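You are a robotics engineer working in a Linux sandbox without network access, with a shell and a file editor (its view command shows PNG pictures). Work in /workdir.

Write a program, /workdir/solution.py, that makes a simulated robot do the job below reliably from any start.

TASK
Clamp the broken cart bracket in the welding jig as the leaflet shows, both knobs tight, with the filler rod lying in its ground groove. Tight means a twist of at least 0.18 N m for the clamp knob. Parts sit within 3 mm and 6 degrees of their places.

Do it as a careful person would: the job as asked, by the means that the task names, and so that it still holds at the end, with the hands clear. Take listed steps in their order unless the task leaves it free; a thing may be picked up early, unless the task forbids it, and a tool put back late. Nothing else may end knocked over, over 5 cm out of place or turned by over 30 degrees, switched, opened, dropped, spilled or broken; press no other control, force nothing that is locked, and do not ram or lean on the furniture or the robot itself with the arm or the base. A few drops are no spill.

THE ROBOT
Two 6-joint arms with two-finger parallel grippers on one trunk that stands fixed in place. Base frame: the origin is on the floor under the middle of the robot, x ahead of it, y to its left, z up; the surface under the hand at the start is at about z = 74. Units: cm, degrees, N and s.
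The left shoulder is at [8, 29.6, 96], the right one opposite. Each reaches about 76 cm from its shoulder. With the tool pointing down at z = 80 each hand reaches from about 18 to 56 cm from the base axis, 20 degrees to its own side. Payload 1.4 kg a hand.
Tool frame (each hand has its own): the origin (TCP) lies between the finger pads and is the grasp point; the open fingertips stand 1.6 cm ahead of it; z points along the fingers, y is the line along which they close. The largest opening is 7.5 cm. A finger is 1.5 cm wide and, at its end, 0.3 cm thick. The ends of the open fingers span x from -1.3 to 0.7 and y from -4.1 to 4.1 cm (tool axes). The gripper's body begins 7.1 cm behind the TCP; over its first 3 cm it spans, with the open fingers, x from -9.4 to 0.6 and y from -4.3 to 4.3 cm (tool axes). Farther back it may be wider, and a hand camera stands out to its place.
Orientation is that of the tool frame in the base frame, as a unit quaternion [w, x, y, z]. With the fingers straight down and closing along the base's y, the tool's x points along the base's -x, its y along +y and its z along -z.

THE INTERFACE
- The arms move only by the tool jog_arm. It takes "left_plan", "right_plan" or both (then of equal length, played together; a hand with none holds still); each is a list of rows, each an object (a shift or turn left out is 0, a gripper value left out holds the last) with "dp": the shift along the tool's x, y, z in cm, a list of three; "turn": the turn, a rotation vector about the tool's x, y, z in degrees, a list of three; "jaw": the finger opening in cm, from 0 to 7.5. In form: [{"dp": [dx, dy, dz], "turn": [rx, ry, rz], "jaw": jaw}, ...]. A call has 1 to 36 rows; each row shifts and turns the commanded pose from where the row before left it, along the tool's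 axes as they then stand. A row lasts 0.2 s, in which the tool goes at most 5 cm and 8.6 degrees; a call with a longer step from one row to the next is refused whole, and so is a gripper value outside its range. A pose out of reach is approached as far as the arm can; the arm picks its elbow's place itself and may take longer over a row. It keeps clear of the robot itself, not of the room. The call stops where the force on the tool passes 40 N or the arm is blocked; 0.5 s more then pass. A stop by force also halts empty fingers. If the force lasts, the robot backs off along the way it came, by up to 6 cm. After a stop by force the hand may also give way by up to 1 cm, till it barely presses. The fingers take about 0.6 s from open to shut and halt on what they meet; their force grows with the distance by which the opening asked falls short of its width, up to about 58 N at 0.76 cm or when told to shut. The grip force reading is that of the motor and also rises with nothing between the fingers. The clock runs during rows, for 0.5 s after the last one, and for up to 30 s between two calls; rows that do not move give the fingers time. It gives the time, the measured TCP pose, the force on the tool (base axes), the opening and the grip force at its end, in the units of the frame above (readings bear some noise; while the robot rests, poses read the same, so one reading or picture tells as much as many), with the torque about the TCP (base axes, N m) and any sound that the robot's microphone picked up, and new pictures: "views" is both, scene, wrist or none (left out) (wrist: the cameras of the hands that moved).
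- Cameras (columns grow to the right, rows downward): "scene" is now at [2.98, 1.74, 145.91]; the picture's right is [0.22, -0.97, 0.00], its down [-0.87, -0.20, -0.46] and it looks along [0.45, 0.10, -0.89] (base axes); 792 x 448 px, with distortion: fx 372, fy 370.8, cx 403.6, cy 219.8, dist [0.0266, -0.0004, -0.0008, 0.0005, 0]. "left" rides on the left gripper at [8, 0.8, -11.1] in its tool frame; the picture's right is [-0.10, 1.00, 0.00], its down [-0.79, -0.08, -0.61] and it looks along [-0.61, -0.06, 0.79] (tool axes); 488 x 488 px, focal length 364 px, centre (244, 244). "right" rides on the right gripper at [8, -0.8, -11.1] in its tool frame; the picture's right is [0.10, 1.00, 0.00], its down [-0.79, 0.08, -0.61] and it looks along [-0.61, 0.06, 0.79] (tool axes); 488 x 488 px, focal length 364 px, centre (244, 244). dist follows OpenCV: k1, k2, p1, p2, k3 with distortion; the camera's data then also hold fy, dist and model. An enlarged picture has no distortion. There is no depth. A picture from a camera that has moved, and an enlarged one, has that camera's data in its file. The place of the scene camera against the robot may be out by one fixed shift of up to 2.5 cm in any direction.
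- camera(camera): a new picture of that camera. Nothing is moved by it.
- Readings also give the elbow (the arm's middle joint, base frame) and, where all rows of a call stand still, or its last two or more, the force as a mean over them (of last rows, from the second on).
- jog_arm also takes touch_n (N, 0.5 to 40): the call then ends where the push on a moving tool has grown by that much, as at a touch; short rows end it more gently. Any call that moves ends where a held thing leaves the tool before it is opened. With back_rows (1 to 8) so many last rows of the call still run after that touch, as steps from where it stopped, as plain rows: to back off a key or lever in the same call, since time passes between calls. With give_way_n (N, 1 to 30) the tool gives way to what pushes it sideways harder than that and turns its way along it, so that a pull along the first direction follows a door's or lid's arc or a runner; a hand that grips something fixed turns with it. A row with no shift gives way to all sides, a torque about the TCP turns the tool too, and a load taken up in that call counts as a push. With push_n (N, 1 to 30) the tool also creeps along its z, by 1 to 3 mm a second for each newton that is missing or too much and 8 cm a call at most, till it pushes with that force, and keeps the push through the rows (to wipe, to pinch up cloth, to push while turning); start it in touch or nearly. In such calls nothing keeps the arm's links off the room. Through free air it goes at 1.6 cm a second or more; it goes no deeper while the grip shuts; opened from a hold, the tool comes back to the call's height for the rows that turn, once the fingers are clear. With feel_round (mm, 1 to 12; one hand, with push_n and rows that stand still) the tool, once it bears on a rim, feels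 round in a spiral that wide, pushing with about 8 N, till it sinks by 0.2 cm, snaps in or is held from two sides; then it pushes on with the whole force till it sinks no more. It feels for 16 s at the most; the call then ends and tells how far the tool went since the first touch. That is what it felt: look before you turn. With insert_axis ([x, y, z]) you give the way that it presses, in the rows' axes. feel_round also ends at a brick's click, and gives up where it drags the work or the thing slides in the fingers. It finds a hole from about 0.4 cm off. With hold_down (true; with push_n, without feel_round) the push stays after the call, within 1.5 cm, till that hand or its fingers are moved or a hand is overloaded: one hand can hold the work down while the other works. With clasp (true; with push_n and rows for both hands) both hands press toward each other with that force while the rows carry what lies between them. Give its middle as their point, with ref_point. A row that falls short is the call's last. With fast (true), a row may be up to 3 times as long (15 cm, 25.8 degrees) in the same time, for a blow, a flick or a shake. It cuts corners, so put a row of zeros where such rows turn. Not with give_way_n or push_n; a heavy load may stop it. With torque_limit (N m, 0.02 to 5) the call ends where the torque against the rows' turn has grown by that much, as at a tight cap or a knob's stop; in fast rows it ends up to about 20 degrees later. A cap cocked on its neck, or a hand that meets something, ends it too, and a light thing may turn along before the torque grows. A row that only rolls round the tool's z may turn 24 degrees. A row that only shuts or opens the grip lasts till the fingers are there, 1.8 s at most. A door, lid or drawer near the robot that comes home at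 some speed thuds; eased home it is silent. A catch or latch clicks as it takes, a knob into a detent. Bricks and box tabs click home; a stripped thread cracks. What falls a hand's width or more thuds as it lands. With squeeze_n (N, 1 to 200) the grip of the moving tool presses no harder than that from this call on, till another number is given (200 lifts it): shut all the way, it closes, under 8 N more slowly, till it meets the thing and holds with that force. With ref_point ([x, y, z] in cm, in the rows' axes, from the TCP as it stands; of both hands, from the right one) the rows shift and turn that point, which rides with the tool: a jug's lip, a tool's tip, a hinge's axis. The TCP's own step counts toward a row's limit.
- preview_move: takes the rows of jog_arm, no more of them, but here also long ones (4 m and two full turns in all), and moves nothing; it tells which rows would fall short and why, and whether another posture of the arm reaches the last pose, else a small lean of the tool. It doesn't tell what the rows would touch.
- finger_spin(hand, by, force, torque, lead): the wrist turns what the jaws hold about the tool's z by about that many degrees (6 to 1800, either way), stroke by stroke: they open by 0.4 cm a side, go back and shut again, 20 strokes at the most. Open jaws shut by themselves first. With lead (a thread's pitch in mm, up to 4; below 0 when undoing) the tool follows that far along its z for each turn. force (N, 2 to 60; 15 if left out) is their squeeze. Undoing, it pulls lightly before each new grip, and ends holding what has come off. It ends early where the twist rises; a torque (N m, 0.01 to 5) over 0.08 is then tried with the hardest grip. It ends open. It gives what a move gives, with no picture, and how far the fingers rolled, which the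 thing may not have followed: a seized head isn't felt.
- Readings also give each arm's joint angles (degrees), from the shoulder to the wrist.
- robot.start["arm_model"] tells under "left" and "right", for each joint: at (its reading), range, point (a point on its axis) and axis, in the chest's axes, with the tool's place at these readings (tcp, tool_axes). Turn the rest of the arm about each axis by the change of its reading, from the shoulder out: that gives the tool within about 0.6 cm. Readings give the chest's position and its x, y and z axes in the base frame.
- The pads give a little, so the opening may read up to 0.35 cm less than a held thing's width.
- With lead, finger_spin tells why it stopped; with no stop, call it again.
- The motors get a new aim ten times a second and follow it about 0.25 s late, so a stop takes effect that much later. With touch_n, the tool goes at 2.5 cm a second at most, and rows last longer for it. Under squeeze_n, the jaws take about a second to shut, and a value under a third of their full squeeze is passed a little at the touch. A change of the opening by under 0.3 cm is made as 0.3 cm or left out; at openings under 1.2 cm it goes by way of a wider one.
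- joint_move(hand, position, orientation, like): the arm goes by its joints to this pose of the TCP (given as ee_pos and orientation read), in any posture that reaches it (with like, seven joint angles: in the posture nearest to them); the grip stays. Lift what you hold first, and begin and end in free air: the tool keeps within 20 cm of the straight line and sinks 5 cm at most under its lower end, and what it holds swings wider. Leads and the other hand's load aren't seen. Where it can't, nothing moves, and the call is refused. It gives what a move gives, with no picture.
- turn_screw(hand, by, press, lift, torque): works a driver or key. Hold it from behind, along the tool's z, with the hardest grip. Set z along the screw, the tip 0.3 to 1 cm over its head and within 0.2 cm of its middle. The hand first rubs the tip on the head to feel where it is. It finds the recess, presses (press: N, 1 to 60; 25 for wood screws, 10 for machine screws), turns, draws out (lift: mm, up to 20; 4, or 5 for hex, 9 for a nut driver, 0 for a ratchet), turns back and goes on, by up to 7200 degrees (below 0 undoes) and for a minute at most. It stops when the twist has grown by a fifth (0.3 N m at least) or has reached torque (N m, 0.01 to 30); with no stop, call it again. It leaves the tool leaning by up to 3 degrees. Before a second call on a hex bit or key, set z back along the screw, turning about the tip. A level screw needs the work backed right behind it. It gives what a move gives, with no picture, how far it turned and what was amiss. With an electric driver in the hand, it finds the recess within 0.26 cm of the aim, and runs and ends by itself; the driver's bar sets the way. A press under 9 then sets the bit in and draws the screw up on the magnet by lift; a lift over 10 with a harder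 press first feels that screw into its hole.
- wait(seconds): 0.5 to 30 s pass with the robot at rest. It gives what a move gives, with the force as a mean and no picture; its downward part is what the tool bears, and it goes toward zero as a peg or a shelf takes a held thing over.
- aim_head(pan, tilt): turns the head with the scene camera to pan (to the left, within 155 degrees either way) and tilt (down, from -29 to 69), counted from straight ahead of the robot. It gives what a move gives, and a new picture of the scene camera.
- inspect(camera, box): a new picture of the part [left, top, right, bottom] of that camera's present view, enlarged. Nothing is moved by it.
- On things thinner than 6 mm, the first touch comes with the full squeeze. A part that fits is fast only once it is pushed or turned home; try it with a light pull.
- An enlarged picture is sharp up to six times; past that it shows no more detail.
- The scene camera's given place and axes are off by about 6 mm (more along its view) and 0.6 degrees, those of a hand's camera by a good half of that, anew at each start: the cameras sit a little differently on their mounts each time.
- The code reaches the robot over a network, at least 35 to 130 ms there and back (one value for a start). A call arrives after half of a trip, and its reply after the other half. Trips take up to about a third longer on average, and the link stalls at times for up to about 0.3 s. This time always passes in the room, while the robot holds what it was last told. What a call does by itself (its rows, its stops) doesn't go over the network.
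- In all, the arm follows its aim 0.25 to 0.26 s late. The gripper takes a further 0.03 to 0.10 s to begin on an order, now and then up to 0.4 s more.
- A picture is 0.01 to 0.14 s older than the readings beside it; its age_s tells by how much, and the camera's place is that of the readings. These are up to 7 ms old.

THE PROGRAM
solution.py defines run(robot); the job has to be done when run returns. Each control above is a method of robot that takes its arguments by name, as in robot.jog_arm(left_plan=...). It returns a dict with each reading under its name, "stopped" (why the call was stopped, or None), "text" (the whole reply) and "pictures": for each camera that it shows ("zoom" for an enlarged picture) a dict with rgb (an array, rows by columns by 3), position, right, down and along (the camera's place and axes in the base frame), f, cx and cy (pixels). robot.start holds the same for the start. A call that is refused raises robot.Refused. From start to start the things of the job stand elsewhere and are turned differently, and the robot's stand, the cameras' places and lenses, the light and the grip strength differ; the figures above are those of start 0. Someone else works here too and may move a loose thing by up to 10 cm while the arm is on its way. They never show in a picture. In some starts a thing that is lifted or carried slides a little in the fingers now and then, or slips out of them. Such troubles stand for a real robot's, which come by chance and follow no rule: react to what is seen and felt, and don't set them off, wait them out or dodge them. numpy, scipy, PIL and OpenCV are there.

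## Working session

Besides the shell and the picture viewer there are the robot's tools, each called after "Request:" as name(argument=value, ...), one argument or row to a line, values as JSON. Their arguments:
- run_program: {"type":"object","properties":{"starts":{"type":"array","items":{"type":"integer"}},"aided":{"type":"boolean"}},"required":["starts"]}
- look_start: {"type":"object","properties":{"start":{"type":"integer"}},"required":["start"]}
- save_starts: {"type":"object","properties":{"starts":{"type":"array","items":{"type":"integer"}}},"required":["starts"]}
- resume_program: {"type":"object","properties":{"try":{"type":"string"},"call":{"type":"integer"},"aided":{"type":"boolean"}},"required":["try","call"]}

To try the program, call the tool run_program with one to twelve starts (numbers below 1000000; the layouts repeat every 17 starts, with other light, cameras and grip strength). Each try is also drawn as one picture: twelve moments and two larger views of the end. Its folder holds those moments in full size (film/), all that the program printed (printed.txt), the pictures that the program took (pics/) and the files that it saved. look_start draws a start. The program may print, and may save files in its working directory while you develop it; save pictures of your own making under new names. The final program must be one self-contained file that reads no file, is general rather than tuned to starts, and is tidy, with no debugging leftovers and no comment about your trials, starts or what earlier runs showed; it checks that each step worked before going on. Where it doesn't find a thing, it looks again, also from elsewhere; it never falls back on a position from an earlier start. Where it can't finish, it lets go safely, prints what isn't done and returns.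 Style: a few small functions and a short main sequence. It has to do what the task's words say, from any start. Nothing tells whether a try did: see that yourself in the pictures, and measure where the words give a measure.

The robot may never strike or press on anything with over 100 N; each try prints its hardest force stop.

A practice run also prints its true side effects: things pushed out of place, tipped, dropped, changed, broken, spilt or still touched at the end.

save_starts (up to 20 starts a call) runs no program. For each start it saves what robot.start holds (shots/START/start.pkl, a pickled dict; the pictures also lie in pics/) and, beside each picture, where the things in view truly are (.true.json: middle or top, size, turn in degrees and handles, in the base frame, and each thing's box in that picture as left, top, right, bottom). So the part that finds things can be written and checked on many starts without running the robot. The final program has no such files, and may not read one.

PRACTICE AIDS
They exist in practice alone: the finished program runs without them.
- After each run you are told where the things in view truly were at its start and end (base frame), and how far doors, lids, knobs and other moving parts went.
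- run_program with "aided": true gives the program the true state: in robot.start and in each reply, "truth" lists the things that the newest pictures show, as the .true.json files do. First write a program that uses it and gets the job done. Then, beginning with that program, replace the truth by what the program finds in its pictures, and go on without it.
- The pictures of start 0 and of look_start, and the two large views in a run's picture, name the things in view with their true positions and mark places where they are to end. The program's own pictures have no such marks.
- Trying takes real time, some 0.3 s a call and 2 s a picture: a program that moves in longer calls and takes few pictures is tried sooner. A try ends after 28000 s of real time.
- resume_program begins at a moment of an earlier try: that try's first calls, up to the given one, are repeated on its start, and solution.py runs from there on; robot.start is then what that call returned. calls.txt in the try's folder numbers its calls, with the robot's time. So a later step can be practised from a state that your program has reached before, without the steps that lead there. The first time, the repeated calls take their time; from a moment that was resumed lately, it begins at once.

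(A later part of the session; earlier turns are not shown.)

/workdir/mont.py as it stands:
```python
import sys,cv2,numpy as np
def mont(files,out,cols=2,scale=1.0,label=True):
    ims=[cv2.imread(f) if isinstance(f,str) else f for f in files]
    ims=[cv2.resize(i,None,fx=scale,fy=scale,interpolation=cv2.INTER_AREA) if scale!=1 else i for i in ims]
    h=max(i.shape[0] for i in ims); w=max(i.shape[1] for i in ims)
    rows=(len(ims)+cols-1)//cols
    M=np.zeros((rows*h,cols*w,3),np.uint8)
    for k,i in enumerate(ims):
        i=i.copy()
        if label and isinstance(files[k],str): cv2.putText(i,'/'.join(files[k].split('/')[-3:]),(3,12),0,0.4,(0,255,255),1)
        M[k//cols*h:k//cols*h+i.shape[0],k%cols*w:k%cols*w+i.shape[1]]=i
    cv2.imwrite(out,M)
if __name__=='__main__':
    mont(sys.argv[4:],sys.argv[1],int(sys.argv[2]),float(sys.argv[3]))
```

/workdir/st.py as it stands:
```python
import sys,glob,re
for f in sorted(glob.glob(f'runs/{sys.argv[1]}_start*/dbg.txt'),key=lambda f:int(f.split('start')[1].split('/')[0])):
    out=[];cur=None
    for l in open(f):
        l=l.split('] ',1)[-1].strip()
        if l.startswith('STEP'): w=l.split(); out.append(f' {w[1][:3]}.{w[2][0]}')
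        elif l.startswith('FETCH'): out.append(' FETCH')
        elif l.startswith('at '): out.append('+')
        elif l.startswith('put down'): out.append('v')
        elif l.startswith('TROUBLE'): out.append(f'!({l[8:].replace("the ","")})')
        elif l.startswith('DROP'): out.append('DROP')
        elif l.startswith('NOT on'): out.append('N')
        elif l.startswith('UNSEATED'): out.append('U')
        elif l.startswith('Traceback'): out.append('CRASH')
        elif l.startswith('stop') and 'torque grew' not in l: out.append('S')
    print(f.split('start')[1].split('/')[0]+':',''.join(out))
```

```bash
cd /workdir && cat src/i_handle* src/j_knob*
```

```text
# ---------------------------------------------------------------- picking up and putting in

def locate(bench, arm, thing, expected, distance):
    """Where a thing shows from the hand, found by way of its holder if it is in one."""
    slot, shape = (thing.seat[1], bench.filled(thing.seat[0])) if thing.seat else (np.eye(4), thing.shape)
    view, turns = arm.look(), (-8, 0, 8) if distance > 1 else (0,)
    others = Shape() if thing.seat else bench.scene(thing).at(expected @ inv(thing.pose))
    from_above = unit(view.camera[:3, 3] - expected[:3, 3])[2]    # a view from the side tells little of the heading
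    covariance = spread([0.7, 0.7, np.clip(6 * from_above, 0.3, 3)], [distance / 2, distance / 2, 0.3])
    seen, score, _ = sweep(shape, expected @ inv(slot), view, covariance, distance, turns, others)
    DBG('   locate', thing.kind, score, motion_between(expected, seen @ slot), view=view, shapes=[shape.at(seen)])
    if score < 0.3:
        raise Trouble(f"the {thing.kind} is not where it was")
    if thing.seat:
        seen, _, _ = fit(thing.shape, seen @ slot, [view], spread(1, 0.05), 0.2, thing.seat[0].shape.at(seen))
    return seen


def approach(bench, arm, thing, grasp, opening):
    """Bring the hand to a pose in a thing's frame, by sight. Gives the thing's pose."""
    seen = thing.pose
    above = apply(seen, thing.shape.corners())[:, 2].max() - apply(seen @ grasp, FINGERS[1].corners())[:, 2].min()
    travel(bench, arm, raised(seen @ grasp, above + 3), jaw=opening, rest=8)
    for distance, height in ((2.5, above + 0.7), (0.5, 0)):
        seen = locate(bench, arm, thing, seen, distance)
        arm.nudge(raised(seen @ grasp, height), arm.mean_pose)
    if norm(motion_between(arm.mean_pose, seen @ grasp)[3:]) > 0.15:
        arm.nudge(seen @ grasp, arm.mean_pose)
    return seen


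def pick(bench, move):
    arm, thing = move.arm, move.thing
    seen = approach(bench, arm, thing, move.start, move.opening)
    off = motion_between(np.eye(4), inv(arm.pose) @ seen @ move.start)
    thing.hold = moved(np.eye(4), off * (0, 1, 0, 1, 0, 1)) @ inv(move.grasp)
    arm.grip(0)
    thing.seat = None
    DBG('   gripped', arm.opening, move.width, move.span, off, arm.force)
    if not max(move.width - 0.55, 0.2) < arm.opening < max(move.span, move.width) + 0.35:
        arm.grip(move.opening)
        raise Trouble(f"the fingers missed the {thing.kind}")
    arm.load = thing
    arm.nudge(raised(arm.pose, 3))


def push(bench, move):
    approach(bench, move.arm, move.thing, move.start, 0)
    move.arm.nudge(pose(1.2 * (move.end - move.thing.pose)[:3, 3]) @ move.arm.pose, pace=0.15)
    bench.record(move.thing, move.end)


def on_jig(bench, view, distance):
    """Put a picture's camera pose right by the jig in it. Gives whether the jig was seen."""
    seen, score, _ = sweep(bench.fixture(), bench.jig, view, spread(1.5, 1), distance)
    if score > 0.35:
        view.camera, view.slack = bench.jig @ inv(seen) @ view.camera, 0.05
    else: DBG('      NOT on jig', score, view=view, shapes=[bench.fixture().at(seen)])
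    return score > 0.35


def sight_hand(bench, arm, distance=0.5):
    """The true pose of a hand over the jig, and the picture that shows it."""
    view = arm.look()
    if arm.load:
        view.screen += arm.load.shape.at(arm.pose @ arm.load.hold)
    if not (on_jig(bench, view, distance) or on_jig(bench, view, 3)):
        raise Trouble("the hand does not see the jig")
    hand = view.camera @ inv(arm.mount)
    view.screen = (fingers(arm.opening) + PALM).at(hand)
    return hand, view


def measure(bench, arm):
    """Look at a held part over the jig from both hands, to learn its hold. Gives its true pose."""
    SNAP('measure', bench, arm)
    thing = arm.load
    hand, own = sight_hand(bench, arm, 1.5)
    expected, fixture = hand @ thing.hold, bench.fixture().at(bench.jig)
    far = bench.other(arm).look(expected[:3, 3] / 2 + bench.jig[:3, 3] / 2, 20)
    far.screen = own.screen + CAMERA_BOX.at(hand) + thing.shape.at(expected)
    views = [own, far] if on_jig(bench, far, 2.5) else [own]
    far.screen = own.screen + CAMERA_BOX.at(hand)
    seen, score = fuse(thing.shape, expected, views, spread(2.5, 0.35), 0.9, fixture)
    DBG('   measure', score, 'slid', motion_between(thing.hold, inv(hand) @ seen), 'hand', motion_between(arm.pose, hand), views=views, shapes=[fixture, thing.shape.at(seen)])
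    if score < 0.4:
        raise Trouble(f"the {thing.kind} is not seen in the hand")
    thing.hold = inv(hand) @ seen
    return seen


def held_pose(bench, arm):
    return sight_hand(bench, arm)[0] @ arm.load.hold


def line_up(bench, arm, target):
    """Bring a held part to a pose over the jig. Gives its true pose."""
    thing, seen = arm.load, measure(bench, arm)
    lever = 0.5 * norm(thing.shape.corners()[:, :2]).max()
    for k in range(8):
        miss = motion_between(seen, target)
        miss[2] *= PERIOD.get(thing.kind, 360) > 90
        off = norm(miss[3:5]) + lever * np.radians(abs(miss[2]))
        DBG('      miss', miss, off)
        if off < 0.05 + 0.01 * k and abs(miss[5]) < 0.25 and norm(miss[:2]) < 0.8:
            break
        gain = 1 if norm(miss[3:]) > 0.5 else np.r_[0.7, 0.7, 0.8, 0.8, 0.8, 0.4]
        arm.nudge(arm.pose @ thing.hold @ inv(seen) @ moved(seen, gain * miss) @ inv(thing.hold))
        seen = held_pose(bench, arm)
    return seen


def sink(arm, depth):
    """Lower the aim slowly. Gives by how much the hand stayed behind."""
    start = arm.pose
    if not arm.nudge(raised(start, -depth), start, pace=0.1):
        return np.inf
    DBG('      sink', depth, motion_between(start, arm.pose), arm.force, arm.moment)
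    return depth - start[2, 3] + arm.pose[2, 3]


def lower(arm, depth):
    """Sink in small steps, by that much or till the held part bears on something; then ease off."""
    steps, lag = max(int(np.ceil(depth / 0.6)), 1), 0
    for _ in range(steps):
        lag += sink(arm, depth / steps)
        if lag > 0.55:
            break
    if 0.4 < lag < np.inf:
        sink(arm, 0.2 - lag)


def corner_first(bench, arm, over):
    """Dip a corner of the block into the pocket, slide it against the walls and level it there."""
    def tipped(inset, height, share=1):
        corner = bench.jig @ pose(apply(inv(bench.jig) @ over, arm.load.shape.corners()).min(0))
        return corner @ pose((inset, inset, height), rot([9 * share, -5 * share, 0])) @ inv(corner) @ over

    seen = line_up(bench, arm, tipped(0.3, 0.3))
    dipped, cornered, sunk = (arm.pose @ arm.load.hold @ inv(seen) @ T @ inv(arm.load.hold)
                                  for T in (tipped(0.3, -0.35), tipped(-0.45, -0.35), tipped(-0.4, -0.8, 0)))
    for target, origin in ((dipped, None), (dipped, None), (cornered, dipped), (sunk, cornered)):
        arm.nudge(target, origin, pace=0.1)
        DBG('      corner', motion_between(target, arm.pose), arm.force)


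def enter(bench, arm, goal, entry):
    """Start a held part into its place, which it meets this far over the goal. Gives how far is left."""
    kind = arm.load.kind
    hover = pose((-9 * (kind == "rod"), 0, entry + 2.5)) @ goal    # the dark rod shows only before the bright plate
    travel(bench, arm, hover @ inv(arm.load.hold), rest=8)
    if kind == "block":
        corner_first(bench, arm, raised(goal, entry))
    else:
        seen = line_up(bench, arm, raised(goal, entry + 0.4))
        sink(arm, seen[2, 3] - goal[2, 3] - max(entry - 0.7, -0.25))
    seen = held_pose(bench, arm)
    DBG('      at', motion_between(raised(goal, entry), seen))
    return seen[2, 3] - goal[2, 3]


def place(bench, arm, goal, entry):
    """Put a held part into its place, and let go once it is seen to be well in."""
    for _ in range(3):
        depth = enter(bench, arm, goal, entry)
        if depth < max(entry - 0.25, 0.3):
            lower(arm, depth + 0.1)
            seen = held_pose(bench, arm)
            DBG('      down', motion_between(goal, seen))
            if seen[2, 3] - goal[2, 3] < max(entry / 2, 0.65):
                return arm.grip(arm.opening + 0.9)
    raise Trouble(f"the {arm.load.kind} does not go in")


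def slide(bench, rod, goal):
    """Take the rod by its near end, and draw it along its groove. Gives the arm that did it."""
    off = apply(inv(goal), rod.pose[:3, 3])[0]
    start = goal @ flat(min(off, 0) - 2.6, 0, -0.4) @ pinching(np.zeros(3), 0, 22)
    arm = max(bench.arms, key=lambda arm: arm.spare(start))
    travel(bench, arm, raised(start, 3), jaw=2.3, rest=8)
    for height in (1, 0, 0):
        arm.nudge(arm.pose @ inv(sight_hand(bench, arm, 1.5)[0]) @ raised(start, height))
    arm.grip(0)
    end = pose(-off * goal[:3, 0]) @ arm.pose
    for _ in range(2):
        arm.nudge(end, pace=0.1)
        DBG('   slide', arm.opening, motion_between(end, arm.pose), arm.force)
    arm.grip(2.3)
    bench.record(rod, goal)
    return arm


def put_down(bench, arm, spot):
    """Set a held thing on the table."""
    thing = arm.load
    travel(bench, arm, raised(spot, 2) @ inv(thing.hold), rest=6)
    view = arm.look()
    seen, score = fuse(thing.shape, arm.pose @ thing.hold, [view], spread(2.5, 0.35), 0.9)
    DBG('   put down', score, motion_between(thing.hold, inv(arm.pose) @ seen), view=view, shapes=[thing.shape.at(seen)])
    if score > 0.45:
        thing.hold = inv(arm.pose) @ seen
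    spot = levelled(thing.kind, arm.pose @ thing.hold)
    spot = raised(spot, TABLE - apply(spot, thing.shape.corners())[:, 2].min())
    arm.nudge(raised(spot, 0.6) @ inv(thing.hold))
    lower(arm, (arm.pose @ thing.hold)[2, 3] - spot[2, 3] + 0.4)
    arm.grip(arm.opening + 1.5)
    bench.record(thing, spot)
# ---------------------------------------------------------------- the knobs

TIGHT = 0.33    # N m as read: twice what is asked, since the joints' friction shows in the reading


def swing(arm, seat, grasp, start, end, **options):
    """Turn the hand about the axis of a knob, following its thread."""
    angles = np.linspace(start, end, int(abs(end - start) / 7) + 2)[1:]
    aims = [arm.reading_for(seat @ flat(z=PITCH * angle / 360, yaw=angle) @ grasp) for angle in angles]
    done = arm.follow([arm.aim, *path_between(arm.aim, aims[0], 1.4), *aims[1:]], **options)
    DBG('      swing', round(start), round(end), done, arm.force, arm.moment, arm.opening)
    return done


def start_thread(bench, arm, goal, entry):
    """Set a held knob on its stud and turn it, till it holds against a light pull."""
    for _ in range(3):
        enter(bench, arm, goal, entry)
        hold = arm.load.hold
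        seat = flat(*(arm.truly(arm.aim) @ hold)[:3, 3], heading(arm.pose @ hold))
        swing(arm, seat, inv(hold), 0, -STROKE)
        if sink(arm, -1.1) < -0.68:
            sink(arm, 0.9)
            arm.grip(5)
            return swing(arm, seat, inv(hold), -STROKE, 0)
    raise Trouble("the knob does not take its thread")


def sight_knob(bench, arm, knob):
    """Measure how far a knob is screwed on. Gives its pose as the arm has to take it."""
    hand, view = sight_hand(bench, arm)
    seen, score, _ = fit(knob.shape, knob.pose, [view], spread([0.3, 0.3, 8], [0.02, 0.02, 0.2]), 0.3)
    DBG('   knob', score, motion_between(knob.pose, seen), seen[2, 3] - TABLE, view=view, shapes=[knob.shape.at(seen)])
    if score > 0.3:
        knob.pose = raised(knob.pose, seen[2, 3] - knob.pose[2, 3])
    return arm.pose @ inv(hand) @ knob.pose


def turn_knob(arm, seat, grasp):
    """One stroke, in small steps from where the twist rises. Yields the twist after each of those."""
    if not swing(arm, seat, grasp, 0, -STROKE - 1, jaw=0, torque_limit=0.25):
        for angle in np.arange(heading(inv(seat) @ arm.pose @ inv(grasp)), 4 - STROKE, -6):
            swing(arm, seat, grasp, angle, angle - 6, rest=3)
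            yield arm.moment[2]


def tighten(bench, arm, knob, grasp):
    """Screw a knob down until two readings have shown it tight."""
    tight = 0
    for stroke in range(50):
        if stroke % 5 == 0:
            seat = sight_knob(bench, arm, knob)
            arm.nudge(seat @ grasp)
            arm.aim = arm.reading_for(seat @ grasp)
        for twist in turn_knob(arm, seat, grasp):
            tight += twist > TIGHT
            if tight == 2:
                knob.pose = knob.pose @ flat(yaw=heading(inv(seat) @ arm.pose @ inv(grasp)))
                return arm.grip(5)
        swing(arm, seat, grasp, -STROKE, 0, jaw=5)
        seat, knob.pose = (raised(T, -PITCH * STROKE / 360) for T in (seat, knob.pose))
    raise Trouble("the knob does not get tight")
```

```bash
cd /workdir && cat src/k_hunt* src/l_main*; cat dbg.py build.py final.py ed.py x10.py
```

```text
# ---------------------------------------------------------------- what has fallen or is missing

def hand_views(bench, thing, arm, place):
    """Pictures of a place from two sides, as far as this arm gets there."""
    planner, views = Planner(bench, thing), []
    for turns in ((35, 15, 0), (-35, -15)):
        tools = np.array([arm.viewpoint(place, bearing(place - arm.base) + turn, tilt, 27)
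                          for turn in turns for tilt in (15, -5, 30, -25, 45)])
        tools = tools[room(widened(bench.clutter, 4), tools, BODY) > 0]
        for T in tools[planner.costs(tools, np.zeros(len(tools)), 1)[bench.arms.index(arm)] < 5]:
            if confirmed(arm, T, 7.5) and route(bench, arm, T):
                travel(bench, arm, T, jaw=7.5, rest=8)
                views.append(arm.look())
                break
    go_home(bench, arm)
    return views


def close_views(bench, thing, place):
    """Pictures of a place: from the head, and from the nearer hand or else the other."""
    arm, head = bench.arms[int(place[1] < 0)], bench.look(place, 20)
    views = hand_views(bench, thing, arm, place) or hand_views(bench, thing, bench.other(arm), place)
    if norm(place - bench.jig[:3, 3]) < 16:
        for view in views:
            on_jig(bench, view, 1.5)
    return [head, *views]


def guesses(thing, shape, view, place, reach):
    """Poses that explain a picture, for each way in which the thing may lie and for several heights."""
    eye = view.camera[:3, 3]
    for rest in rests(thing.kind):
        found = [T for _, T in search(shape.at(rest), 360, view, place[:2], reach)]
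        for T in found[:1] + [T for T in found if abs(T - found[0]).max() > 0.7][:1]:
            sight = eye - T[:3, 3]
            yield from (pose(sight * height / sight[2]) @ T @ rest for height in (0, 1.5, 3, 4.5))


def examine(bench, thing, place, clues):
    """The merit and the pose of the best match for a thing that lies in any way near a place."""
    shape, scene, views = bench.filled(thing), bench.scene(thing), close_views(bench, thing, place)
    SNAP('examine', bench, thing, place, [(view.camera, view.screen) for view in views], big=True)
    heights, points = height_map(scene), surface(shape, 0.7)

    def gaps(T):
        return np.subtract(*sample(heights, T[None], points))[0]

    def possible(T, slack):
        return (gaps(T).min() < slack and apply(T, points)[:, 2].min() > TABLE - slack
                and all(norm((T - twin.pose)[:3, 3]) > 1 for twin in bench.twins(thing)))

    def merit(T, score):
        cells = bench.table.covered_by(shape.at(T))
        return score + 0.2 if clues[cells].sum() > cells.sum() / 4 else score - (gaps(T) < -0.3).mean()

    starts = [T for view, reach in zip(views, (3, 6)) for T in guesses(thing, shape, view, place, reach)]
    starts += [thing.pose] * (thing.pose is not None)
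    fits = [fuse(shape, T, views, spread([8, 8, 4], 1), 1.5, scene) for T in starts if possible(T, 1.2)]
    best, T = max(((merit(T, score), T) for T, score in fits if possible(T, 0.7)), key=lambda pair: pair[0], default=(0, None))
    if best:
        DBG('   examined', thing.kind, place, best, T[:3, 3], T[2, :3], gaps(T).min(), len(fits), views=views, shapes=[shape.at(T)])
        if norm(motion_between(T, levelled(thing.kind, T))[:3]) < 5:
            T = levelled(thing.kind, T)
        T = raised(T, max(-gaps(T).min() * (gaps(T).min() > -0.2), TABLE - apply(T, points)[:, 2].min()))
    return best, T


def clues_to(bench, thing):
    """The cells in which a thing may show: what is unexplained or, once it has been seen, its place and what is new."""
    table = bench.table
    clues = ~table.bare & ~grown(table.covered_by(bench.scene(thing)), 0.4)
    if thing.sighting:
        T, colours = thing.sighting
        clues = clues & table.changed(bench.first_colours) | table.changed(colours) | table.covered_by(thing.shape.at(T))
    hands = sum(((fingers(0) + fingers(7.5) + PALM).at(arm.home) for arm in bench.arms), Shape())
    twins = sum((twin.shape.at(twin.pose) for twin in bench.twins(thing)), Shape())
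    return clues & table.top & ~grown(table.covered_by(hands), 5) & ~table.covered_by(twins)


def hunt(bench, thing):
    """Look closely at the clues to a thing, then where it was last, then at the jig."""
    last = (bench.jig if thing.pose is None else thing.pose @ pose(thing.shape.middle()))[:2, 3]
    clues = clues_to(bench, thing)
    spots = bench.table.spots(clues & ~bench.table.bare, 2, 0 if thing.sighting else 0.35)
    visited, best = [], (0.64, None)
    for place in sorted(spots, key=lambda spot: norm(spot - last))[:6] + [last, bench.jig[:2, 3]]:
        if best[0] < 0.78 and all(norm(place - other) > 3 for other in visited):
            visited.append(place)
            best = max(best, examine(bench, thing, np.r_[place, TABLE + 1], clues), key=lambda pair: pair[0])
    bench.record(thing, best[1])
    thing.examined, bench.clutter = True, bench.table.clutter(bench.taken())
# ---------------------------------------------------------------- the job

def withdraw(bench, arm):
    arm.nudge(raised(arm.pose, 4))
    go_home(bench, arm)


def in_place(thing, T, goal):
    period, limit = PERIOD.get(thing.kind, 360), 0.22 if thing.kind == "rod" else 0.3
    askew = abs((heading(T) - heading(goal) + period / 2) % period - period / 2) if period > 90 else 0
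    return norm(T[:3, 3] - goal[:3, 3]) < limit and T[2, 2] > np.cos(np.radians(5)) and askew < 5


def in_groove(rod, goal):
    ends = apply(inv(goal) @ rod.pose, np.array([[-3.5, 0, 0.25], [3.5, 0, 0.25]]))
    return (abs(ends) < (4.7, 0.4, 0.85)).all()


def seated(bench, thing):
    """Whether a part shows in its place, to the head and to the hands."""
    SNAP('seated', bench, thing)
    middle, fixture = bench.jig[:3, 3] + 2 * UP, bench.fixture(thing).at(bench.jig)
    views = [eye.look(middle, 20) for eye in (bench, *bench.arms)]
    views = [view for view in views if on_jig(bench, view, 2.5)]
    starts = [thing.pose @ flat(x) for x in (np.linspace(-1.2, 1.2, 9) if thing.kind == "rod" else [0])]
    fits = [fit(thing.shape, T, views, spread(2, 0.3), 0.5, fixture) for T in starts]
    seen, score, _ = max(fits, key=lambda result: result[1])
    DBG('SEATED', thing.kind, score, motion_between(thing.pose, seen), views=views, shapes=[fixture, thing.shape.at(seen)])
    return score > 0.5 and in_place(thing, seen, thing.pose)


def candidates(bench, kind):
    """The loose parts of a kind that are seen. One that has gone astray comes first."""
    bench.survey()
    things = [thing for thing in bench.things if thing.kind == kind and not thing.placed]
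    for thing in things:
        if thing.astray():
            hunt(bench, thing)
            if thing.seen:
                return [thing]
    for thing in things:
        if not any(thing.seen for thing in things) and not thing.astray():
            hunt(bench, thing.seat[0] if thing.seat else thing)
    if not any(thing.seen for thing in things):
        raise Trouble(f"no {kind} is to be seen")
    return [thing for thing in things if thing.seen]


def next_move(bench, things, goals, rise):
    """The best move with one of these things. One that is hard to get at is looked at closely first."""
    move = min((Planner(bench, thing).plan(goals, rise) for thing in things), key=lambda move: move.cost)
    thing = move.thing or things[0]
    if (move.cost > 10 or len(thing.failed) > 1) and not thing.examined and not thing.seat:
        hunt(bench, thing)
        move = Planner(bench, thing).plan(goals, rise) if thing.seen else Move(np.inf)
    if move.cost == np.inf:
        raise Trouble(f"the {thing.kind} is out of reach")
    return move


def carry(bench, move, goal, entry):
    """Pick a part up, and set it down for a new grasp or put it in. Gives whether it is in its place."""
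    arm, thing = move.arm, move.thing
    thing.failed.append((arm, move.grasp))
    pick(bench, move)
    if not move.final:
        put_down(bench, arm, move.end)
    elif thing.kind == "knob":
        start_thread(bench, arm, move.end, entry)
        thing.pose = move.end
        return True
    else:
        place(bench, arm, move.end, entry)
        thing.pose = goal
    thing.failed.pop()
    withdraw(bench, arm)
    return move.final and seated(bench, thing)


def advance(bench, kind, goal, entry):
    """Make the best next move for a step of the leaflet. Gives the move once the part is in its place."""
    things, goals = candidates(bench, kind), goal_poses(bench, kind, goal)
    SNAP('plan', bench, kind, goal, entry, big=True)
    first, goal, entry = things[0], bench.jig @ goal, TABLE + entry - goals[0][2, 3]
    if kind != "knob" and in_place(first, first.pose, goal):
        return Move(0, first)
    if kind == "rod" and in_groove(first, goal):
        DBG('STEP slide', '-', goal[:3, 3] - first.pose[:3, 3])
        withdraw(bench, slide(bench, first, goal))
        return Move(0, first) if seated(bench, first) else None
    move = next_move(bench, things, goals, entry + 1.5)
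    if move.grasp is None:
        DBG('STEP push', move.arm.name, move.cost, tool_numbers(move.thing.pose @ move.start), move.end[:3, 3] - move.thing.pose[:3, 3])
        push(bench, move)
        return withdraw(bench, move.arm)
    DBG('STEP', kind, move.arm.name, move.cost, tool_numbers(move.thing.pose @ move.start), tool_numbers(move.end @ move.grasp), 'twist', norm(motion_between(move.start, move.grasp)[:3]), move.grasp[:3, 3], move.opening)
    return move if carry(bench, move, goal, entry) else None


def set_aside(bench, arm):
    """Put what a hand holds on the nearest free spot, or else on what is under it."""
    planner, grasp = Planner(bench, arm.load), inv(arm.load.hold)
    spots = planner.spots(True)
    costs = planner.costs(spots @ grasp, np.full(len(spots), arm.opening), 3)[bench.arms.index(arm)]
    costs += 5 * (spots[:, 2, 2] < 0.9) + norm(spots[:, :3, 3] - arm.pose[:3, 3]) / 20
    for k in np.argsort(costs)[:20]:
        if costs[k] < np.inf and confirmed(arm, spots[k] @ grasp, arm.opening + 1.5):
            return put_down(bench, arm, spots[k])
    lower(arm, arm.pose[2, 3] - TABLE)
    arm.load.pose = arm.pose @ arm.load.hold
    arm.grip(arm.opening + 1.5)


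def clear_hands(bench):
    """Set down what a hand still holds, and bring both hands out of the way."""
    for arm, _ in itertools.product(bench.arms, range(3)):
        try:
            if arm.load:
                set_aside(bench, arm)
            if norm(motion_between(arm.pose, arm.home)[3:]) > 5:
                arm.grip(arm.opening + 1)
                withdraw(bench, arm)
        except (Trouble, bench.robot.Refused) as trouble:
            DBG('TROUBLE in clearing', trouble)
            continue


def bring_in(bench, kind, goal, entry):
    """Get a part into its place, with fresh tries where something goes wrong. Gives the last move."""
    troubles = []
    for _ in range(14):
        try:
            move = advance(bench, kind, goal, entry)
            if move:
                return move
        except (Trouble, bench.robot.Refused) as trouble:
            DBG('TROUBLE', trouble)
            troubles.append(str(trouble))
            if len(troubles) > 6 or troubles.count(troubles[-1]) > 3:
                raise
            clear_hands(bench)
    raise Trouble(f"the {kind} does not get into its place")


def carry_out(bench, kind, goal, entry):
    move = bring_in(bench, kind, goal, entry)
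    if kind == "knob":
        tighten(bench, move.arm, move.thing, move.grasp)
        withdraw(bench, move.arm)
    move.thing.placed, move.thing.pose = True, flat(*(bench.jig @ goal)[:3, 3], heading(move.thing.pose))


@logged
def run(robot):
    bench, steps = Bench(robot), list(STEPS)
    try:
        for arm in bench.arms:
            arm.move(arm.home, rest=4)
        bench.find_jig()
        for arm in bench.arms:
            calibrate(bench, arm)
        while steps:
            carry_out(bench, *steps[0])
            steps.pop(0)
        print("Done.")
    except (Trouble, robot.Refused) as trouble:
        clear_hands(bench)
        print(f"Not done ({trouble}):", ", ".join(kind for kind, _, _ in steps))
import pickle, time, os, traceback
np.set_printoptions(precision=2, suppress=True, linewidth=200)
_N = [0]; _OUT = []; _ROBOT = [None]; _T0 = time.time()
def _draw(view, shapes, scale=1.5):
    im=cv2.resize(np.clip(view.image[:,:,::-1]*1.3,0,255).astype(np.uint8),None,fx=scale,fy=scale,interpolation=cv2.INTER_CUBIC)
    for i,s in enumerate(shapes):
        uv=view.pixels(view.visible(s,sum([x for x in shapes if x is not s],Shape()))[:,:3])
        for p in (uv+0.5)*scale-0.5: cv2.circle(im,tuple((p*16).round().astype(int).tolist()),8,[(0,255,0),(0,255,255),(255,0,255),(255,255,0)][i%4],-1,cv2.LINE_AA,4)
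    return im
def DBG(*a, view=None, views=(), shapes=()):
    r=_ROBOT[0]
    line=f'[{len(r.log)-1} {time.time()-_T0:.0f}s] '+' '.join(f'{x:.2f}' if isinstance(x,(float,np.floating)) else str(x) for x in a)
    for v in ([view] if view is not None else views):
        _N[0]+=1; cv2.imwrite(f'd{_N[0]:03d}.jpg',_draw(v,shapes),[1,88]); line+=f' d{_N[0]:03d}'
    _OUT.append(line)
class Log:
    def __init__(s,robot):
        s.r=robot; s.Refused=robot.Refused; s.start=robot.start; s.log=[('start',{},s.strip(robot.start))]; s.spent={}; s.truth={}
    def strip(s,r):
        return {k:({c:{a:b for a,b in p.items() if a!='rgb'} for c,p in v.items()} if k=='pictures' else v) for k,v in r.items()}
    def __getattr__(s,n):
        f=getattr(s.r,n)
        def g(**k):
            t=time.time(); r=f(**k); s.log.append((n,k,s.strip(r))); e=s.spent.setdefault(n,[0,0]); e[0]+=1; e[1]+=time.time()-t
            if r.get('stopped'): DBG('   stop',n,r['stopped'])
            return r
        return g
def logged(f):
    def run(robot):
        robot=_ROBOT[0]=Log(robot)
        try: f(robot)
        except Exception: DBG(traceback.format_exc()); print(traceback.format_exc()[-600:])
        finally:
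            DBG('spent',{k:(v[0],round(v[1])) for k,v in robot.spent.items()})
            pickle.dump(robot.log,open('log.pkl','wb')); open('dbg.txt','w').write('\n'.join(_OUT)+'\n')
    return run
class _P(pickle.Pickler):
    def persistent_id(s,o):
        if isinstance(o,Log): return 'robot'
        if isinstance(o,type) and globals().get(o.__name__) is o and o.__module__==_P.__module__: return 'class:'+o.__name__
        if isinstance(o,Shape):
            for k,v in SHAPES.items():
                if v is o: return 'shape:'+k
        if isinstance(o,np.ndarray) and o.size>100000 and not (s.big and o.shape[:2]==CELLS.shape[:2]): return 'big'
        if isinstance(o,list) and o and isinstance(o[0],np.ndarray) and o[0].size>100000: return 'big'
def SNAP(tag,*objects,big=False):
    n=len(_ROBOT[0].log)
    with open(f'snap_{n:04d}_{tag}.pkl','wb') as f:
        p=_P(f); p.big=big; p.dump(objects)
import glob,sys
parts=[open(f).read().strip('\n') for f in sorted(glob.glob('src/[a-y]_*.py'))]
extra=[open(f).read() for f in sys.argv[1:]]
open('solution.py','w').write('\n\n\n'.join(parts[:1]+[open('dbg.py').read()]+parts[1:]+extra).rstrip('\n')+'\n')
import glob,re,sys
parts=[open(f).read().strip('\n') for f in sorted(glob.glob('src/[a-y]_*.py'))]
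text='\n\n\n'.join(parts)+'\n'
lines=[l for l in text.split('\n') if not re.match(r'\s*(DBG\(|else: DBG\(|SNAP\(|@logged)',l)]
text='\n'.join(lines)
text=text.replace('''as trouble:
            continue''',''':
            continue''').replace('Refused) :','Refused):')
assert 'DBG' not in text and 'SNAP' not in text
open(sys.argv[1] if len(sys.argv)>1 else 'solution.py','w').write(text)
compile(text,'solution.py','exec')
print(len(lines),'lines; longest',max(map(len,lines)))
def sub(f,a,b,n=1):
    f='/workdir/'+(f if '.' in f else __import__('glob').glob('src/'+f+'_*.py')[0])
    s=open(f).read(); assert a in s,(f,a); open(f,'w').write(s.replace(a,b) if n==0 else s.replace(a,b,n))
def fn(f,name,new):
    """replace a top-level def / method by name"""
    import re
    f='/workdir/'+__import__('glob').glob('src/'+f+'_*.py')[0]
    s=open(f).read(); m=re.search(r'^( *)def '+name+r'\(',s,re.M); assert m,(f,name)
    ind=m.group(1); e=re.search(r'\n\n+(?= {0,%d}\S)'%len(ind),s[m.start():])
    end=m.start()+e.start() if e else len(s.rstrip('\n'))
    if new.strip(): open(f,'w').write(s[:m.start()]+new.strip('\n')+s[end:])
    else: open(f,'w').write(s[:m.start()]+s[end:].lstrip('\n'))
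@logged
def run(robot):
    bench = Bench(robot)
    for arm in bench.arms:
        arm.move(arm.home, rest=4)
    arm = bench.arms[0]
    def ok(T, jaw=None):
        rows = rows_through([arm.read, pose((8, 0, 0)) @ T, T])
        if jaw is not None: rows[0]["jaw"] = jaw
        t = robot.preview_move(left_plan=rows)["text"]
        return "short" not in t, t
    def limit(z, yaw, tilt, jaw=None):
        lo, hi = 10, 34
        for _ in range(7):
            mid = (lo + hi) / 2
            if ok(tool((mid, 8, z), yaw, tilt), jaw)[0]: hi = mid
            else: lo = mid
        return hi
    for opening in (1.5, 4.5, 7.5):
        arm.grip(opening)
        for jaw in (None, 7.5 if opening < 5 else 1.5):
            DBG('open', arm.opening, 'row jaw', jaw, [limit(76, yaw, 0, jaw) for yaw in (-90, 54)])
        for z, yaw, tilt in ((76, 70, 10), (76, -45, 0), (76, 0, 0), (76, 0, -20), (79, -90, 0), (82, -90, 0), (85, -90, 0), (82, 54, 0), (76, -90, 30)):
            x = limit(z, yaw, tilt)
            DBG('   ', z, yaw, tilt, x, ok(tool((x - 0.3, 8, z), yaw, tilt))[1][:120])
```

```bash
cd /workdir && ls runs | tail -12 && cat dev.py t8.py && python3 st.py 037 | cut -c1-700
```

```text
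036_start114
036_start122
036_start131
036_start132
037_start187
037_start189
037_start196
037_start197
037_start200
037_start217
037_start234
037_start251
import pickle,glob,cv2,os,json,time,numpy as np
from mont import mont
np.set_printoptions(precision=2,suppress=True,linewidth=170)
def DBG(*a,**k): pass
def logged(f): return f
for _f in sorted(glob.glob('/workdir/src/[a-y]_*.py')): exec(compile(open(_f).read(),_f,'exec'))
def load(run,rgb=True):
    L=pickle.load(open(f'runs/{run}/log.pkl','rb'))
    files={}
    for f in sorted(glob.glob(f'runs/{run}/pics/*.png'),key=lambda f:int(os.path.basename(f).split('_')[0])):
        files.setdefault(f.split('_')[-1][:-4],[]).append(f)
    for e in L:
        if not isinstance(e[2],dict): continue
        for c,p in e[2].get('pictures',{}).items():
            p['file']=files[c].pop(0)
            if rgb: p['rgb']=cv2.imread(p['file'])[:,:,::-1].copy()
    return L
def picfile(f): return {**json.load(open(f+'.json')),'rgb':cv2.imread(f+'.png')[:,:,::-1]}
NAME={'backing block':'block','heel bar':'heel','locating pin':'pin','round bracket half':'round','square bracket half':'square','clamp strap':'strap','filler rod':'rod','clamp knob':'knob','pin block':'pin block','rod rest':'rod rest'}
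def true_pose(t):
    k=NAME[t['name']]; T=flat(*t['centre'][:2],t['foot_top_z'][0],t['yaw']+90+{'square':180,'knob':-18}.get(k,0))
    return k,T@pose({'round':[0,3.14,0],'square':[0,3.06,0],'strap':[0.36,0,0]}.get(k,[0,0,0]))
def draw(view,shapes,scale=2,others=None,crop=None):
    im=cv2.resize(np.clip(view.image[:,:,::-1]*1.3,0,255).astype(np.uint8),None,fx=scale,fy=scale,interpolation=cv2.INTER_CUBIC)
    for i,s in enumerate(shapes):
        o=sum([x for x in shapes if x is not s],others or Shape())
        uv=view.pixels(view.visible(s,o)[:,:3])
        for p in (uv+0.5)*scale-0.5: cv2.circle(im,tuple((p*16).round().astype(int).tolist()),8,[(0,255,0),(0,255,255),(255,0,255),(255,255,0)][i%4],-1,cv2.LINE_AA,4)
    if crop is not None:
        c=(view.pixels(np.array(crop[0]))*scale).astype(int); r=int(crop[1]*view.scale(crop[0])*scale)
        im=cv2.getRectSubPix(im,(2*r,2*r),tuple(map(float,c)))
    return im
def plot(series,out='v/a.png',w=1300,h=170):
    ims=[]
    for ys in series:
        im=np.full((h,w,3),255,np.uint8); lo=min(np.min(y) for y in ys); hi=max(np.max(y) for y in ys)+1e-9
        for y,c in zip(ys,[(255,0,0),(0,0,255),(0,150,0),(0,0,0)]):
            p=np.c_[np.linspace(50,w-5,len(y)),h-8-(np.array(y)-lo)/(hi-lo)*(h-16)].astype(np.int32)
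            cv2.polylines(im,[p],False,c,1,cv2.LINE_AA)
            for q in p: cv2.circle(im,tuple(q.tolist()),2,c,-1)
        cv2.putText(im,f'{hi:.2f}',(0,14),0,.45,0); cv2.putText(im,f'{lo:.2f}',(0,h-4),0,.45,0); im[-1]=0; ims.append(im)
    cv2.imwrite(out,np.vstack(ims))
def SNAP(*a,**k): pass
class Replay:
    Refused=RuntimeError
    def __init__(s,L,n): s.L=L; s.n=n; s.start=L[0][2]
    def __getattr__(s,name):
        def g(**k):
            if name=='preview_move': return {'text':''}
            while s.L[s.n][0]=='preview_move': s.n+=1
            e=s.L[s.n]; s.n+=1; assert e[0]==name,(e[0],name)
            for p in e[2].get('pictures',{}).values(): p['rgb']=cv2.imread(p['file'])[:,:,::-1].copy()
            return e[2]
        return g
_LOGS={}
def snap(path):
    run=path.split('/')[1]
    if run not in _LOGS: _LOGS[run]=load(run,False)
    robot=Replay(_LOGS[run],int(os.path.basename(path).split('_')[1]))
    class U(pickle.Unpickler):
        def persistent_load(s,i): return robot if i=='robot' else globals()[i[6:]] if i.startswith('class:') else SHAPES[i[6:]] if i.startswith('shape:') else None
        def find_class(s,m,n): return globals()[n] if n in ('Bench','Arm','Thing','View','Shape','Overview') else super().find_class(m,n)
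    out=U(open(path,'rb')).load()
    for a in out[0].arms: a.lens['rgb']=np.zeros((488,488,3),np.uint8)
    return out
from dev import *
import sys,types
SRC={s%17:f'032_start{s}' for s in (102,103,104,105,108,109,110,111,112,113,116)}|{s%17:f'033_start{s}' for s in (106,107,114,117,118,132)}
def world(k):
    b=snap(sorted(glob.glob(f'runs/{SRC[k]}/snap_*plan*'))[0])[0]
    if not hasattr(b,'table'):
        b.table=types.SimpleNamespace(bare=b.bare)
        for t in b.things: t.seen=t.pose is not None; t.failed=[]
        for a in b.arms: a.home=a.pose
    b.table.top=cells_under(CELLS[b.table.bare]); b.clutter=np.maximum(b.clutter,TRUNK)
    return b
def solve(b,kind,goal,entry,only=None):
    s=''
    for n in range(5):
        goals=goal_poses(b,kind,goal)
        m=min((Planner(b,t).plan(goals,entry+1.5+TABLE-goals[0][2,3]) for t in b.things if t.kind==kind and not t.placed and t.seen and only in (None,t)),key=lambda m:m.cost)
        if m.cost==np.inf: t=[t for t in b.things if t.kind==kind and not t.placed][0]; s+='INF>'; break
        t=m.thing
        if m.grasp is None: s+=f'PUSH{m.arm.name[0]}{(m.end-t.pose)[:2,3]}:{m.cost:.1f}>'; t.pose=m.end; continue
        tw=norm(motion_between(m.start,m.grasp)[:3]); a,e=tool_numbers(t.pose@m.start),tool_numbers(m.end@m.grasp)
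        if m.cost>4 or not m.final or n: s+=f'{m.arm.name[0]}{a[4]:.0f}'+(f'/{e[4]:.0f}' if abs(e[4]-a[4])>3 else '')+(f'T{tw:.0f}' if tw>1 else '')+f':{m.cost:.1f}>'
        t.pose=m.end; t.seat=None
        if m.final: break
    t.pose=b.jig@goal; t.placed=True
    return kind[:3]+' '+s[:-1]+' | ' if s else ''
if __name__=='__main__':
  for k in sorted(SRC)[int(sys.argv[1])::2]:
    b=world(k); t0=time.time()
    print(k,''.join(solve(b,*step) for step in STEPS),round(time.time()-t0),flush=True)
187:  blo.l+ pin.l+ pin.l+ hee.r+!(heel is not seen in hand)v hee.l+ rou.l+ squ.rv squ.r+ str.lv str.l+ str.r+ kno.r+ kno.r+ rod.r+
189:  blo.r+ pin.l+ pin.l+ hee.r+ rou.r+ squ.r+ str.lv str.r+ str.l++ kno.r+ kno.r+ rod.r+
196:  blo.l+ pin.r+ pin.l+ hee.r+ rou.l+ squ.r+ str.l+ str.lv str.r+ kno.r+ kno.r+ rod.r+
197:  blo.r!(block is not where it was) blo.r+ pin.lv pin.r+ pin.l+ hee.rv hee.r+ rou.l+ squ.r+ str.l+ str.lSDROP!(a part slipped out of fingers) str.l+++!(strap does not go in)v str.l+ kno.r+ kno.r+ rod.r+
200:  blo.l+ pin.lv pin.r+ pin.lv pin.l+ hee.rv hee.l+ rou.l+ squ.r+ str.l+ str.lv str.r+ kno.l+ kno.r!(fingers missed knob)!(knob is out of reach)!(knob is out of reach)!(knob is out of reach)!(knob is out of reach)
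217:  blo.l+ pin.l+++!(pin does not go in)v pin.r+ pin.l+ hee.rv hee.l+ rou.l+ squ.r+ str.l+++ str.lv str.r+ kno.l+ kno.r!(fingers missed knob)!(knob is out of reach)!(knob is out of reach)!(knob is out of reach)!(knob is out of reach)
234:  blo.l+ pin.lv pin.r+ pin.lv pin.l+ hee.rv hee.l+ rou.l+ squ.r+ str.l+ str.lv str.r+ kno.l+ kno.r!(fingers missed knob)!(knob is out of reach)!(knob is out of reach)!(knob is out of reach)!(knob is out of reach)
251:  blo.l!(block is not where it was) blo.l+ pin.l+++!(pin does not go in)v pin.r++ pin.l+ hee.rv hee.l+ rou.l+ squ.r+ str.l+ str.lv str.r+ kno.l+ kno.r!(fingers missed knob)!(knob is out of reach)!(knob is out of reach)!(knob is out of reach)!(knob is out of reach)
```

Request:
look_start(
  start=13,
)

```text
clock: 0.0
left_ee_pos: [31.44, 23.9, 102.69]
left_orientation: [0.0, 0.001, 1.0, -0.002]
left_wrist_force: [0.5, 1.3, 0.0]
left_moment: [-0.02, -0.01, 0.0]
left_width: 7.5
left_grasp_force: 0.1
left_joint angles: [11.5, 7.8, 0.0, 85.5, 86.6, 89.9, 11.3]
left_elbow: [11.5, 28.9, 122.2]
right_ee_pos: [29.56, -40.75, 97.84]
right_orientation: [0.001, 0.003, 1.0, -0.004]
right_wrist_force: [-0.4, -0.1, 0.4]
right_moment: [-0.01, 0.0, 0.03]
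right_width: 7.5
right_grasp_force: 0.0
right_joint angles: [-20.7, 5.8, 0.0, 98.9, 75.1, 90.5, -20.5]
right_elbow: [10.29, -31.6, 122.3]
chest position: [0.0, 0.01, 95.99]
chest axes: [[1.0, -0.0004, 0.0], [0.0004, 1.0, 0.0], [0.0, 0.0, 1.0]]
head pan, tilt: [-0.6, 59.8]
pictures: runs/038_start13/pics/000_scene.png, runs/038_start13/pics/000_right.png, runs/038_start13/pics/000_left.png
```

View /workdir/runs/038_start13/pics/000_scene.png

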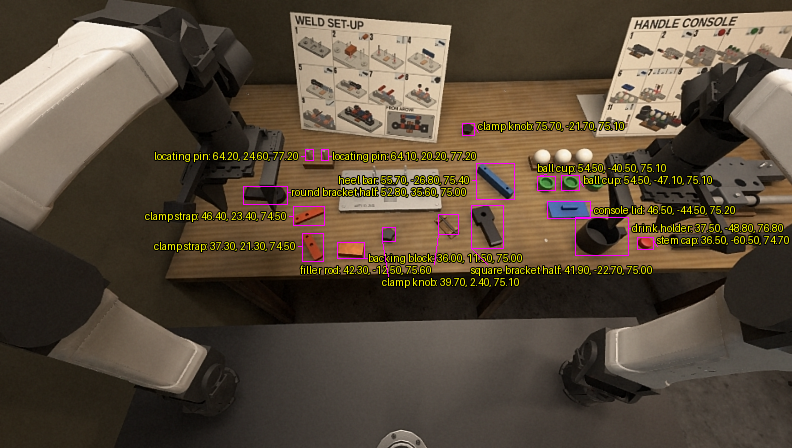

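```bash
cd /workdir && ls runs/037_start200/snap_*plan* | tail -8; grep -n "STEP knob" runs/037_start200/dbg.txt; tail -5 runs/037_start200/calls.txt
```

```text
runs/037_start200/snap_0461_plan.pkl
runs/037_start200/snap_0487_plan.pkl
runs/037_start200/snap_0526_plan.pkl
runs/037_start200/snap_0636_plan.pkl
runs/037_start200/snap_0687_plan.pkl
runs/037_start200/snap_0719_plan.pkl
runs/037_start200/snap_0758_plan.pkl
runs/037_start200/snap_0790_plan.pkl
253:[529 1033s] STEP knob left 0.52 [40.13  1.48 76.71 42.24 35.   -0.  ] [56.11  5.78 82.76  6.59 35.    0.  ] twist 0.00 [-0.68  0.35  2.66] 5.21
348:[667 1402s] STEP knob right 11.03 [ 75.88 -22.58  76.69   1.47  58.     0.  ] [38.45  3.82 76.69 18.   58.    0.  ] twist 0.00 [-0.92 -0.43  2.69] 5.21
813 1426.3 s jog_arm
814 1426.5 s camera
815 1426.8 s preview_move
816 1430.9 s jog_arm
817 1431.9 s jog_arm
```

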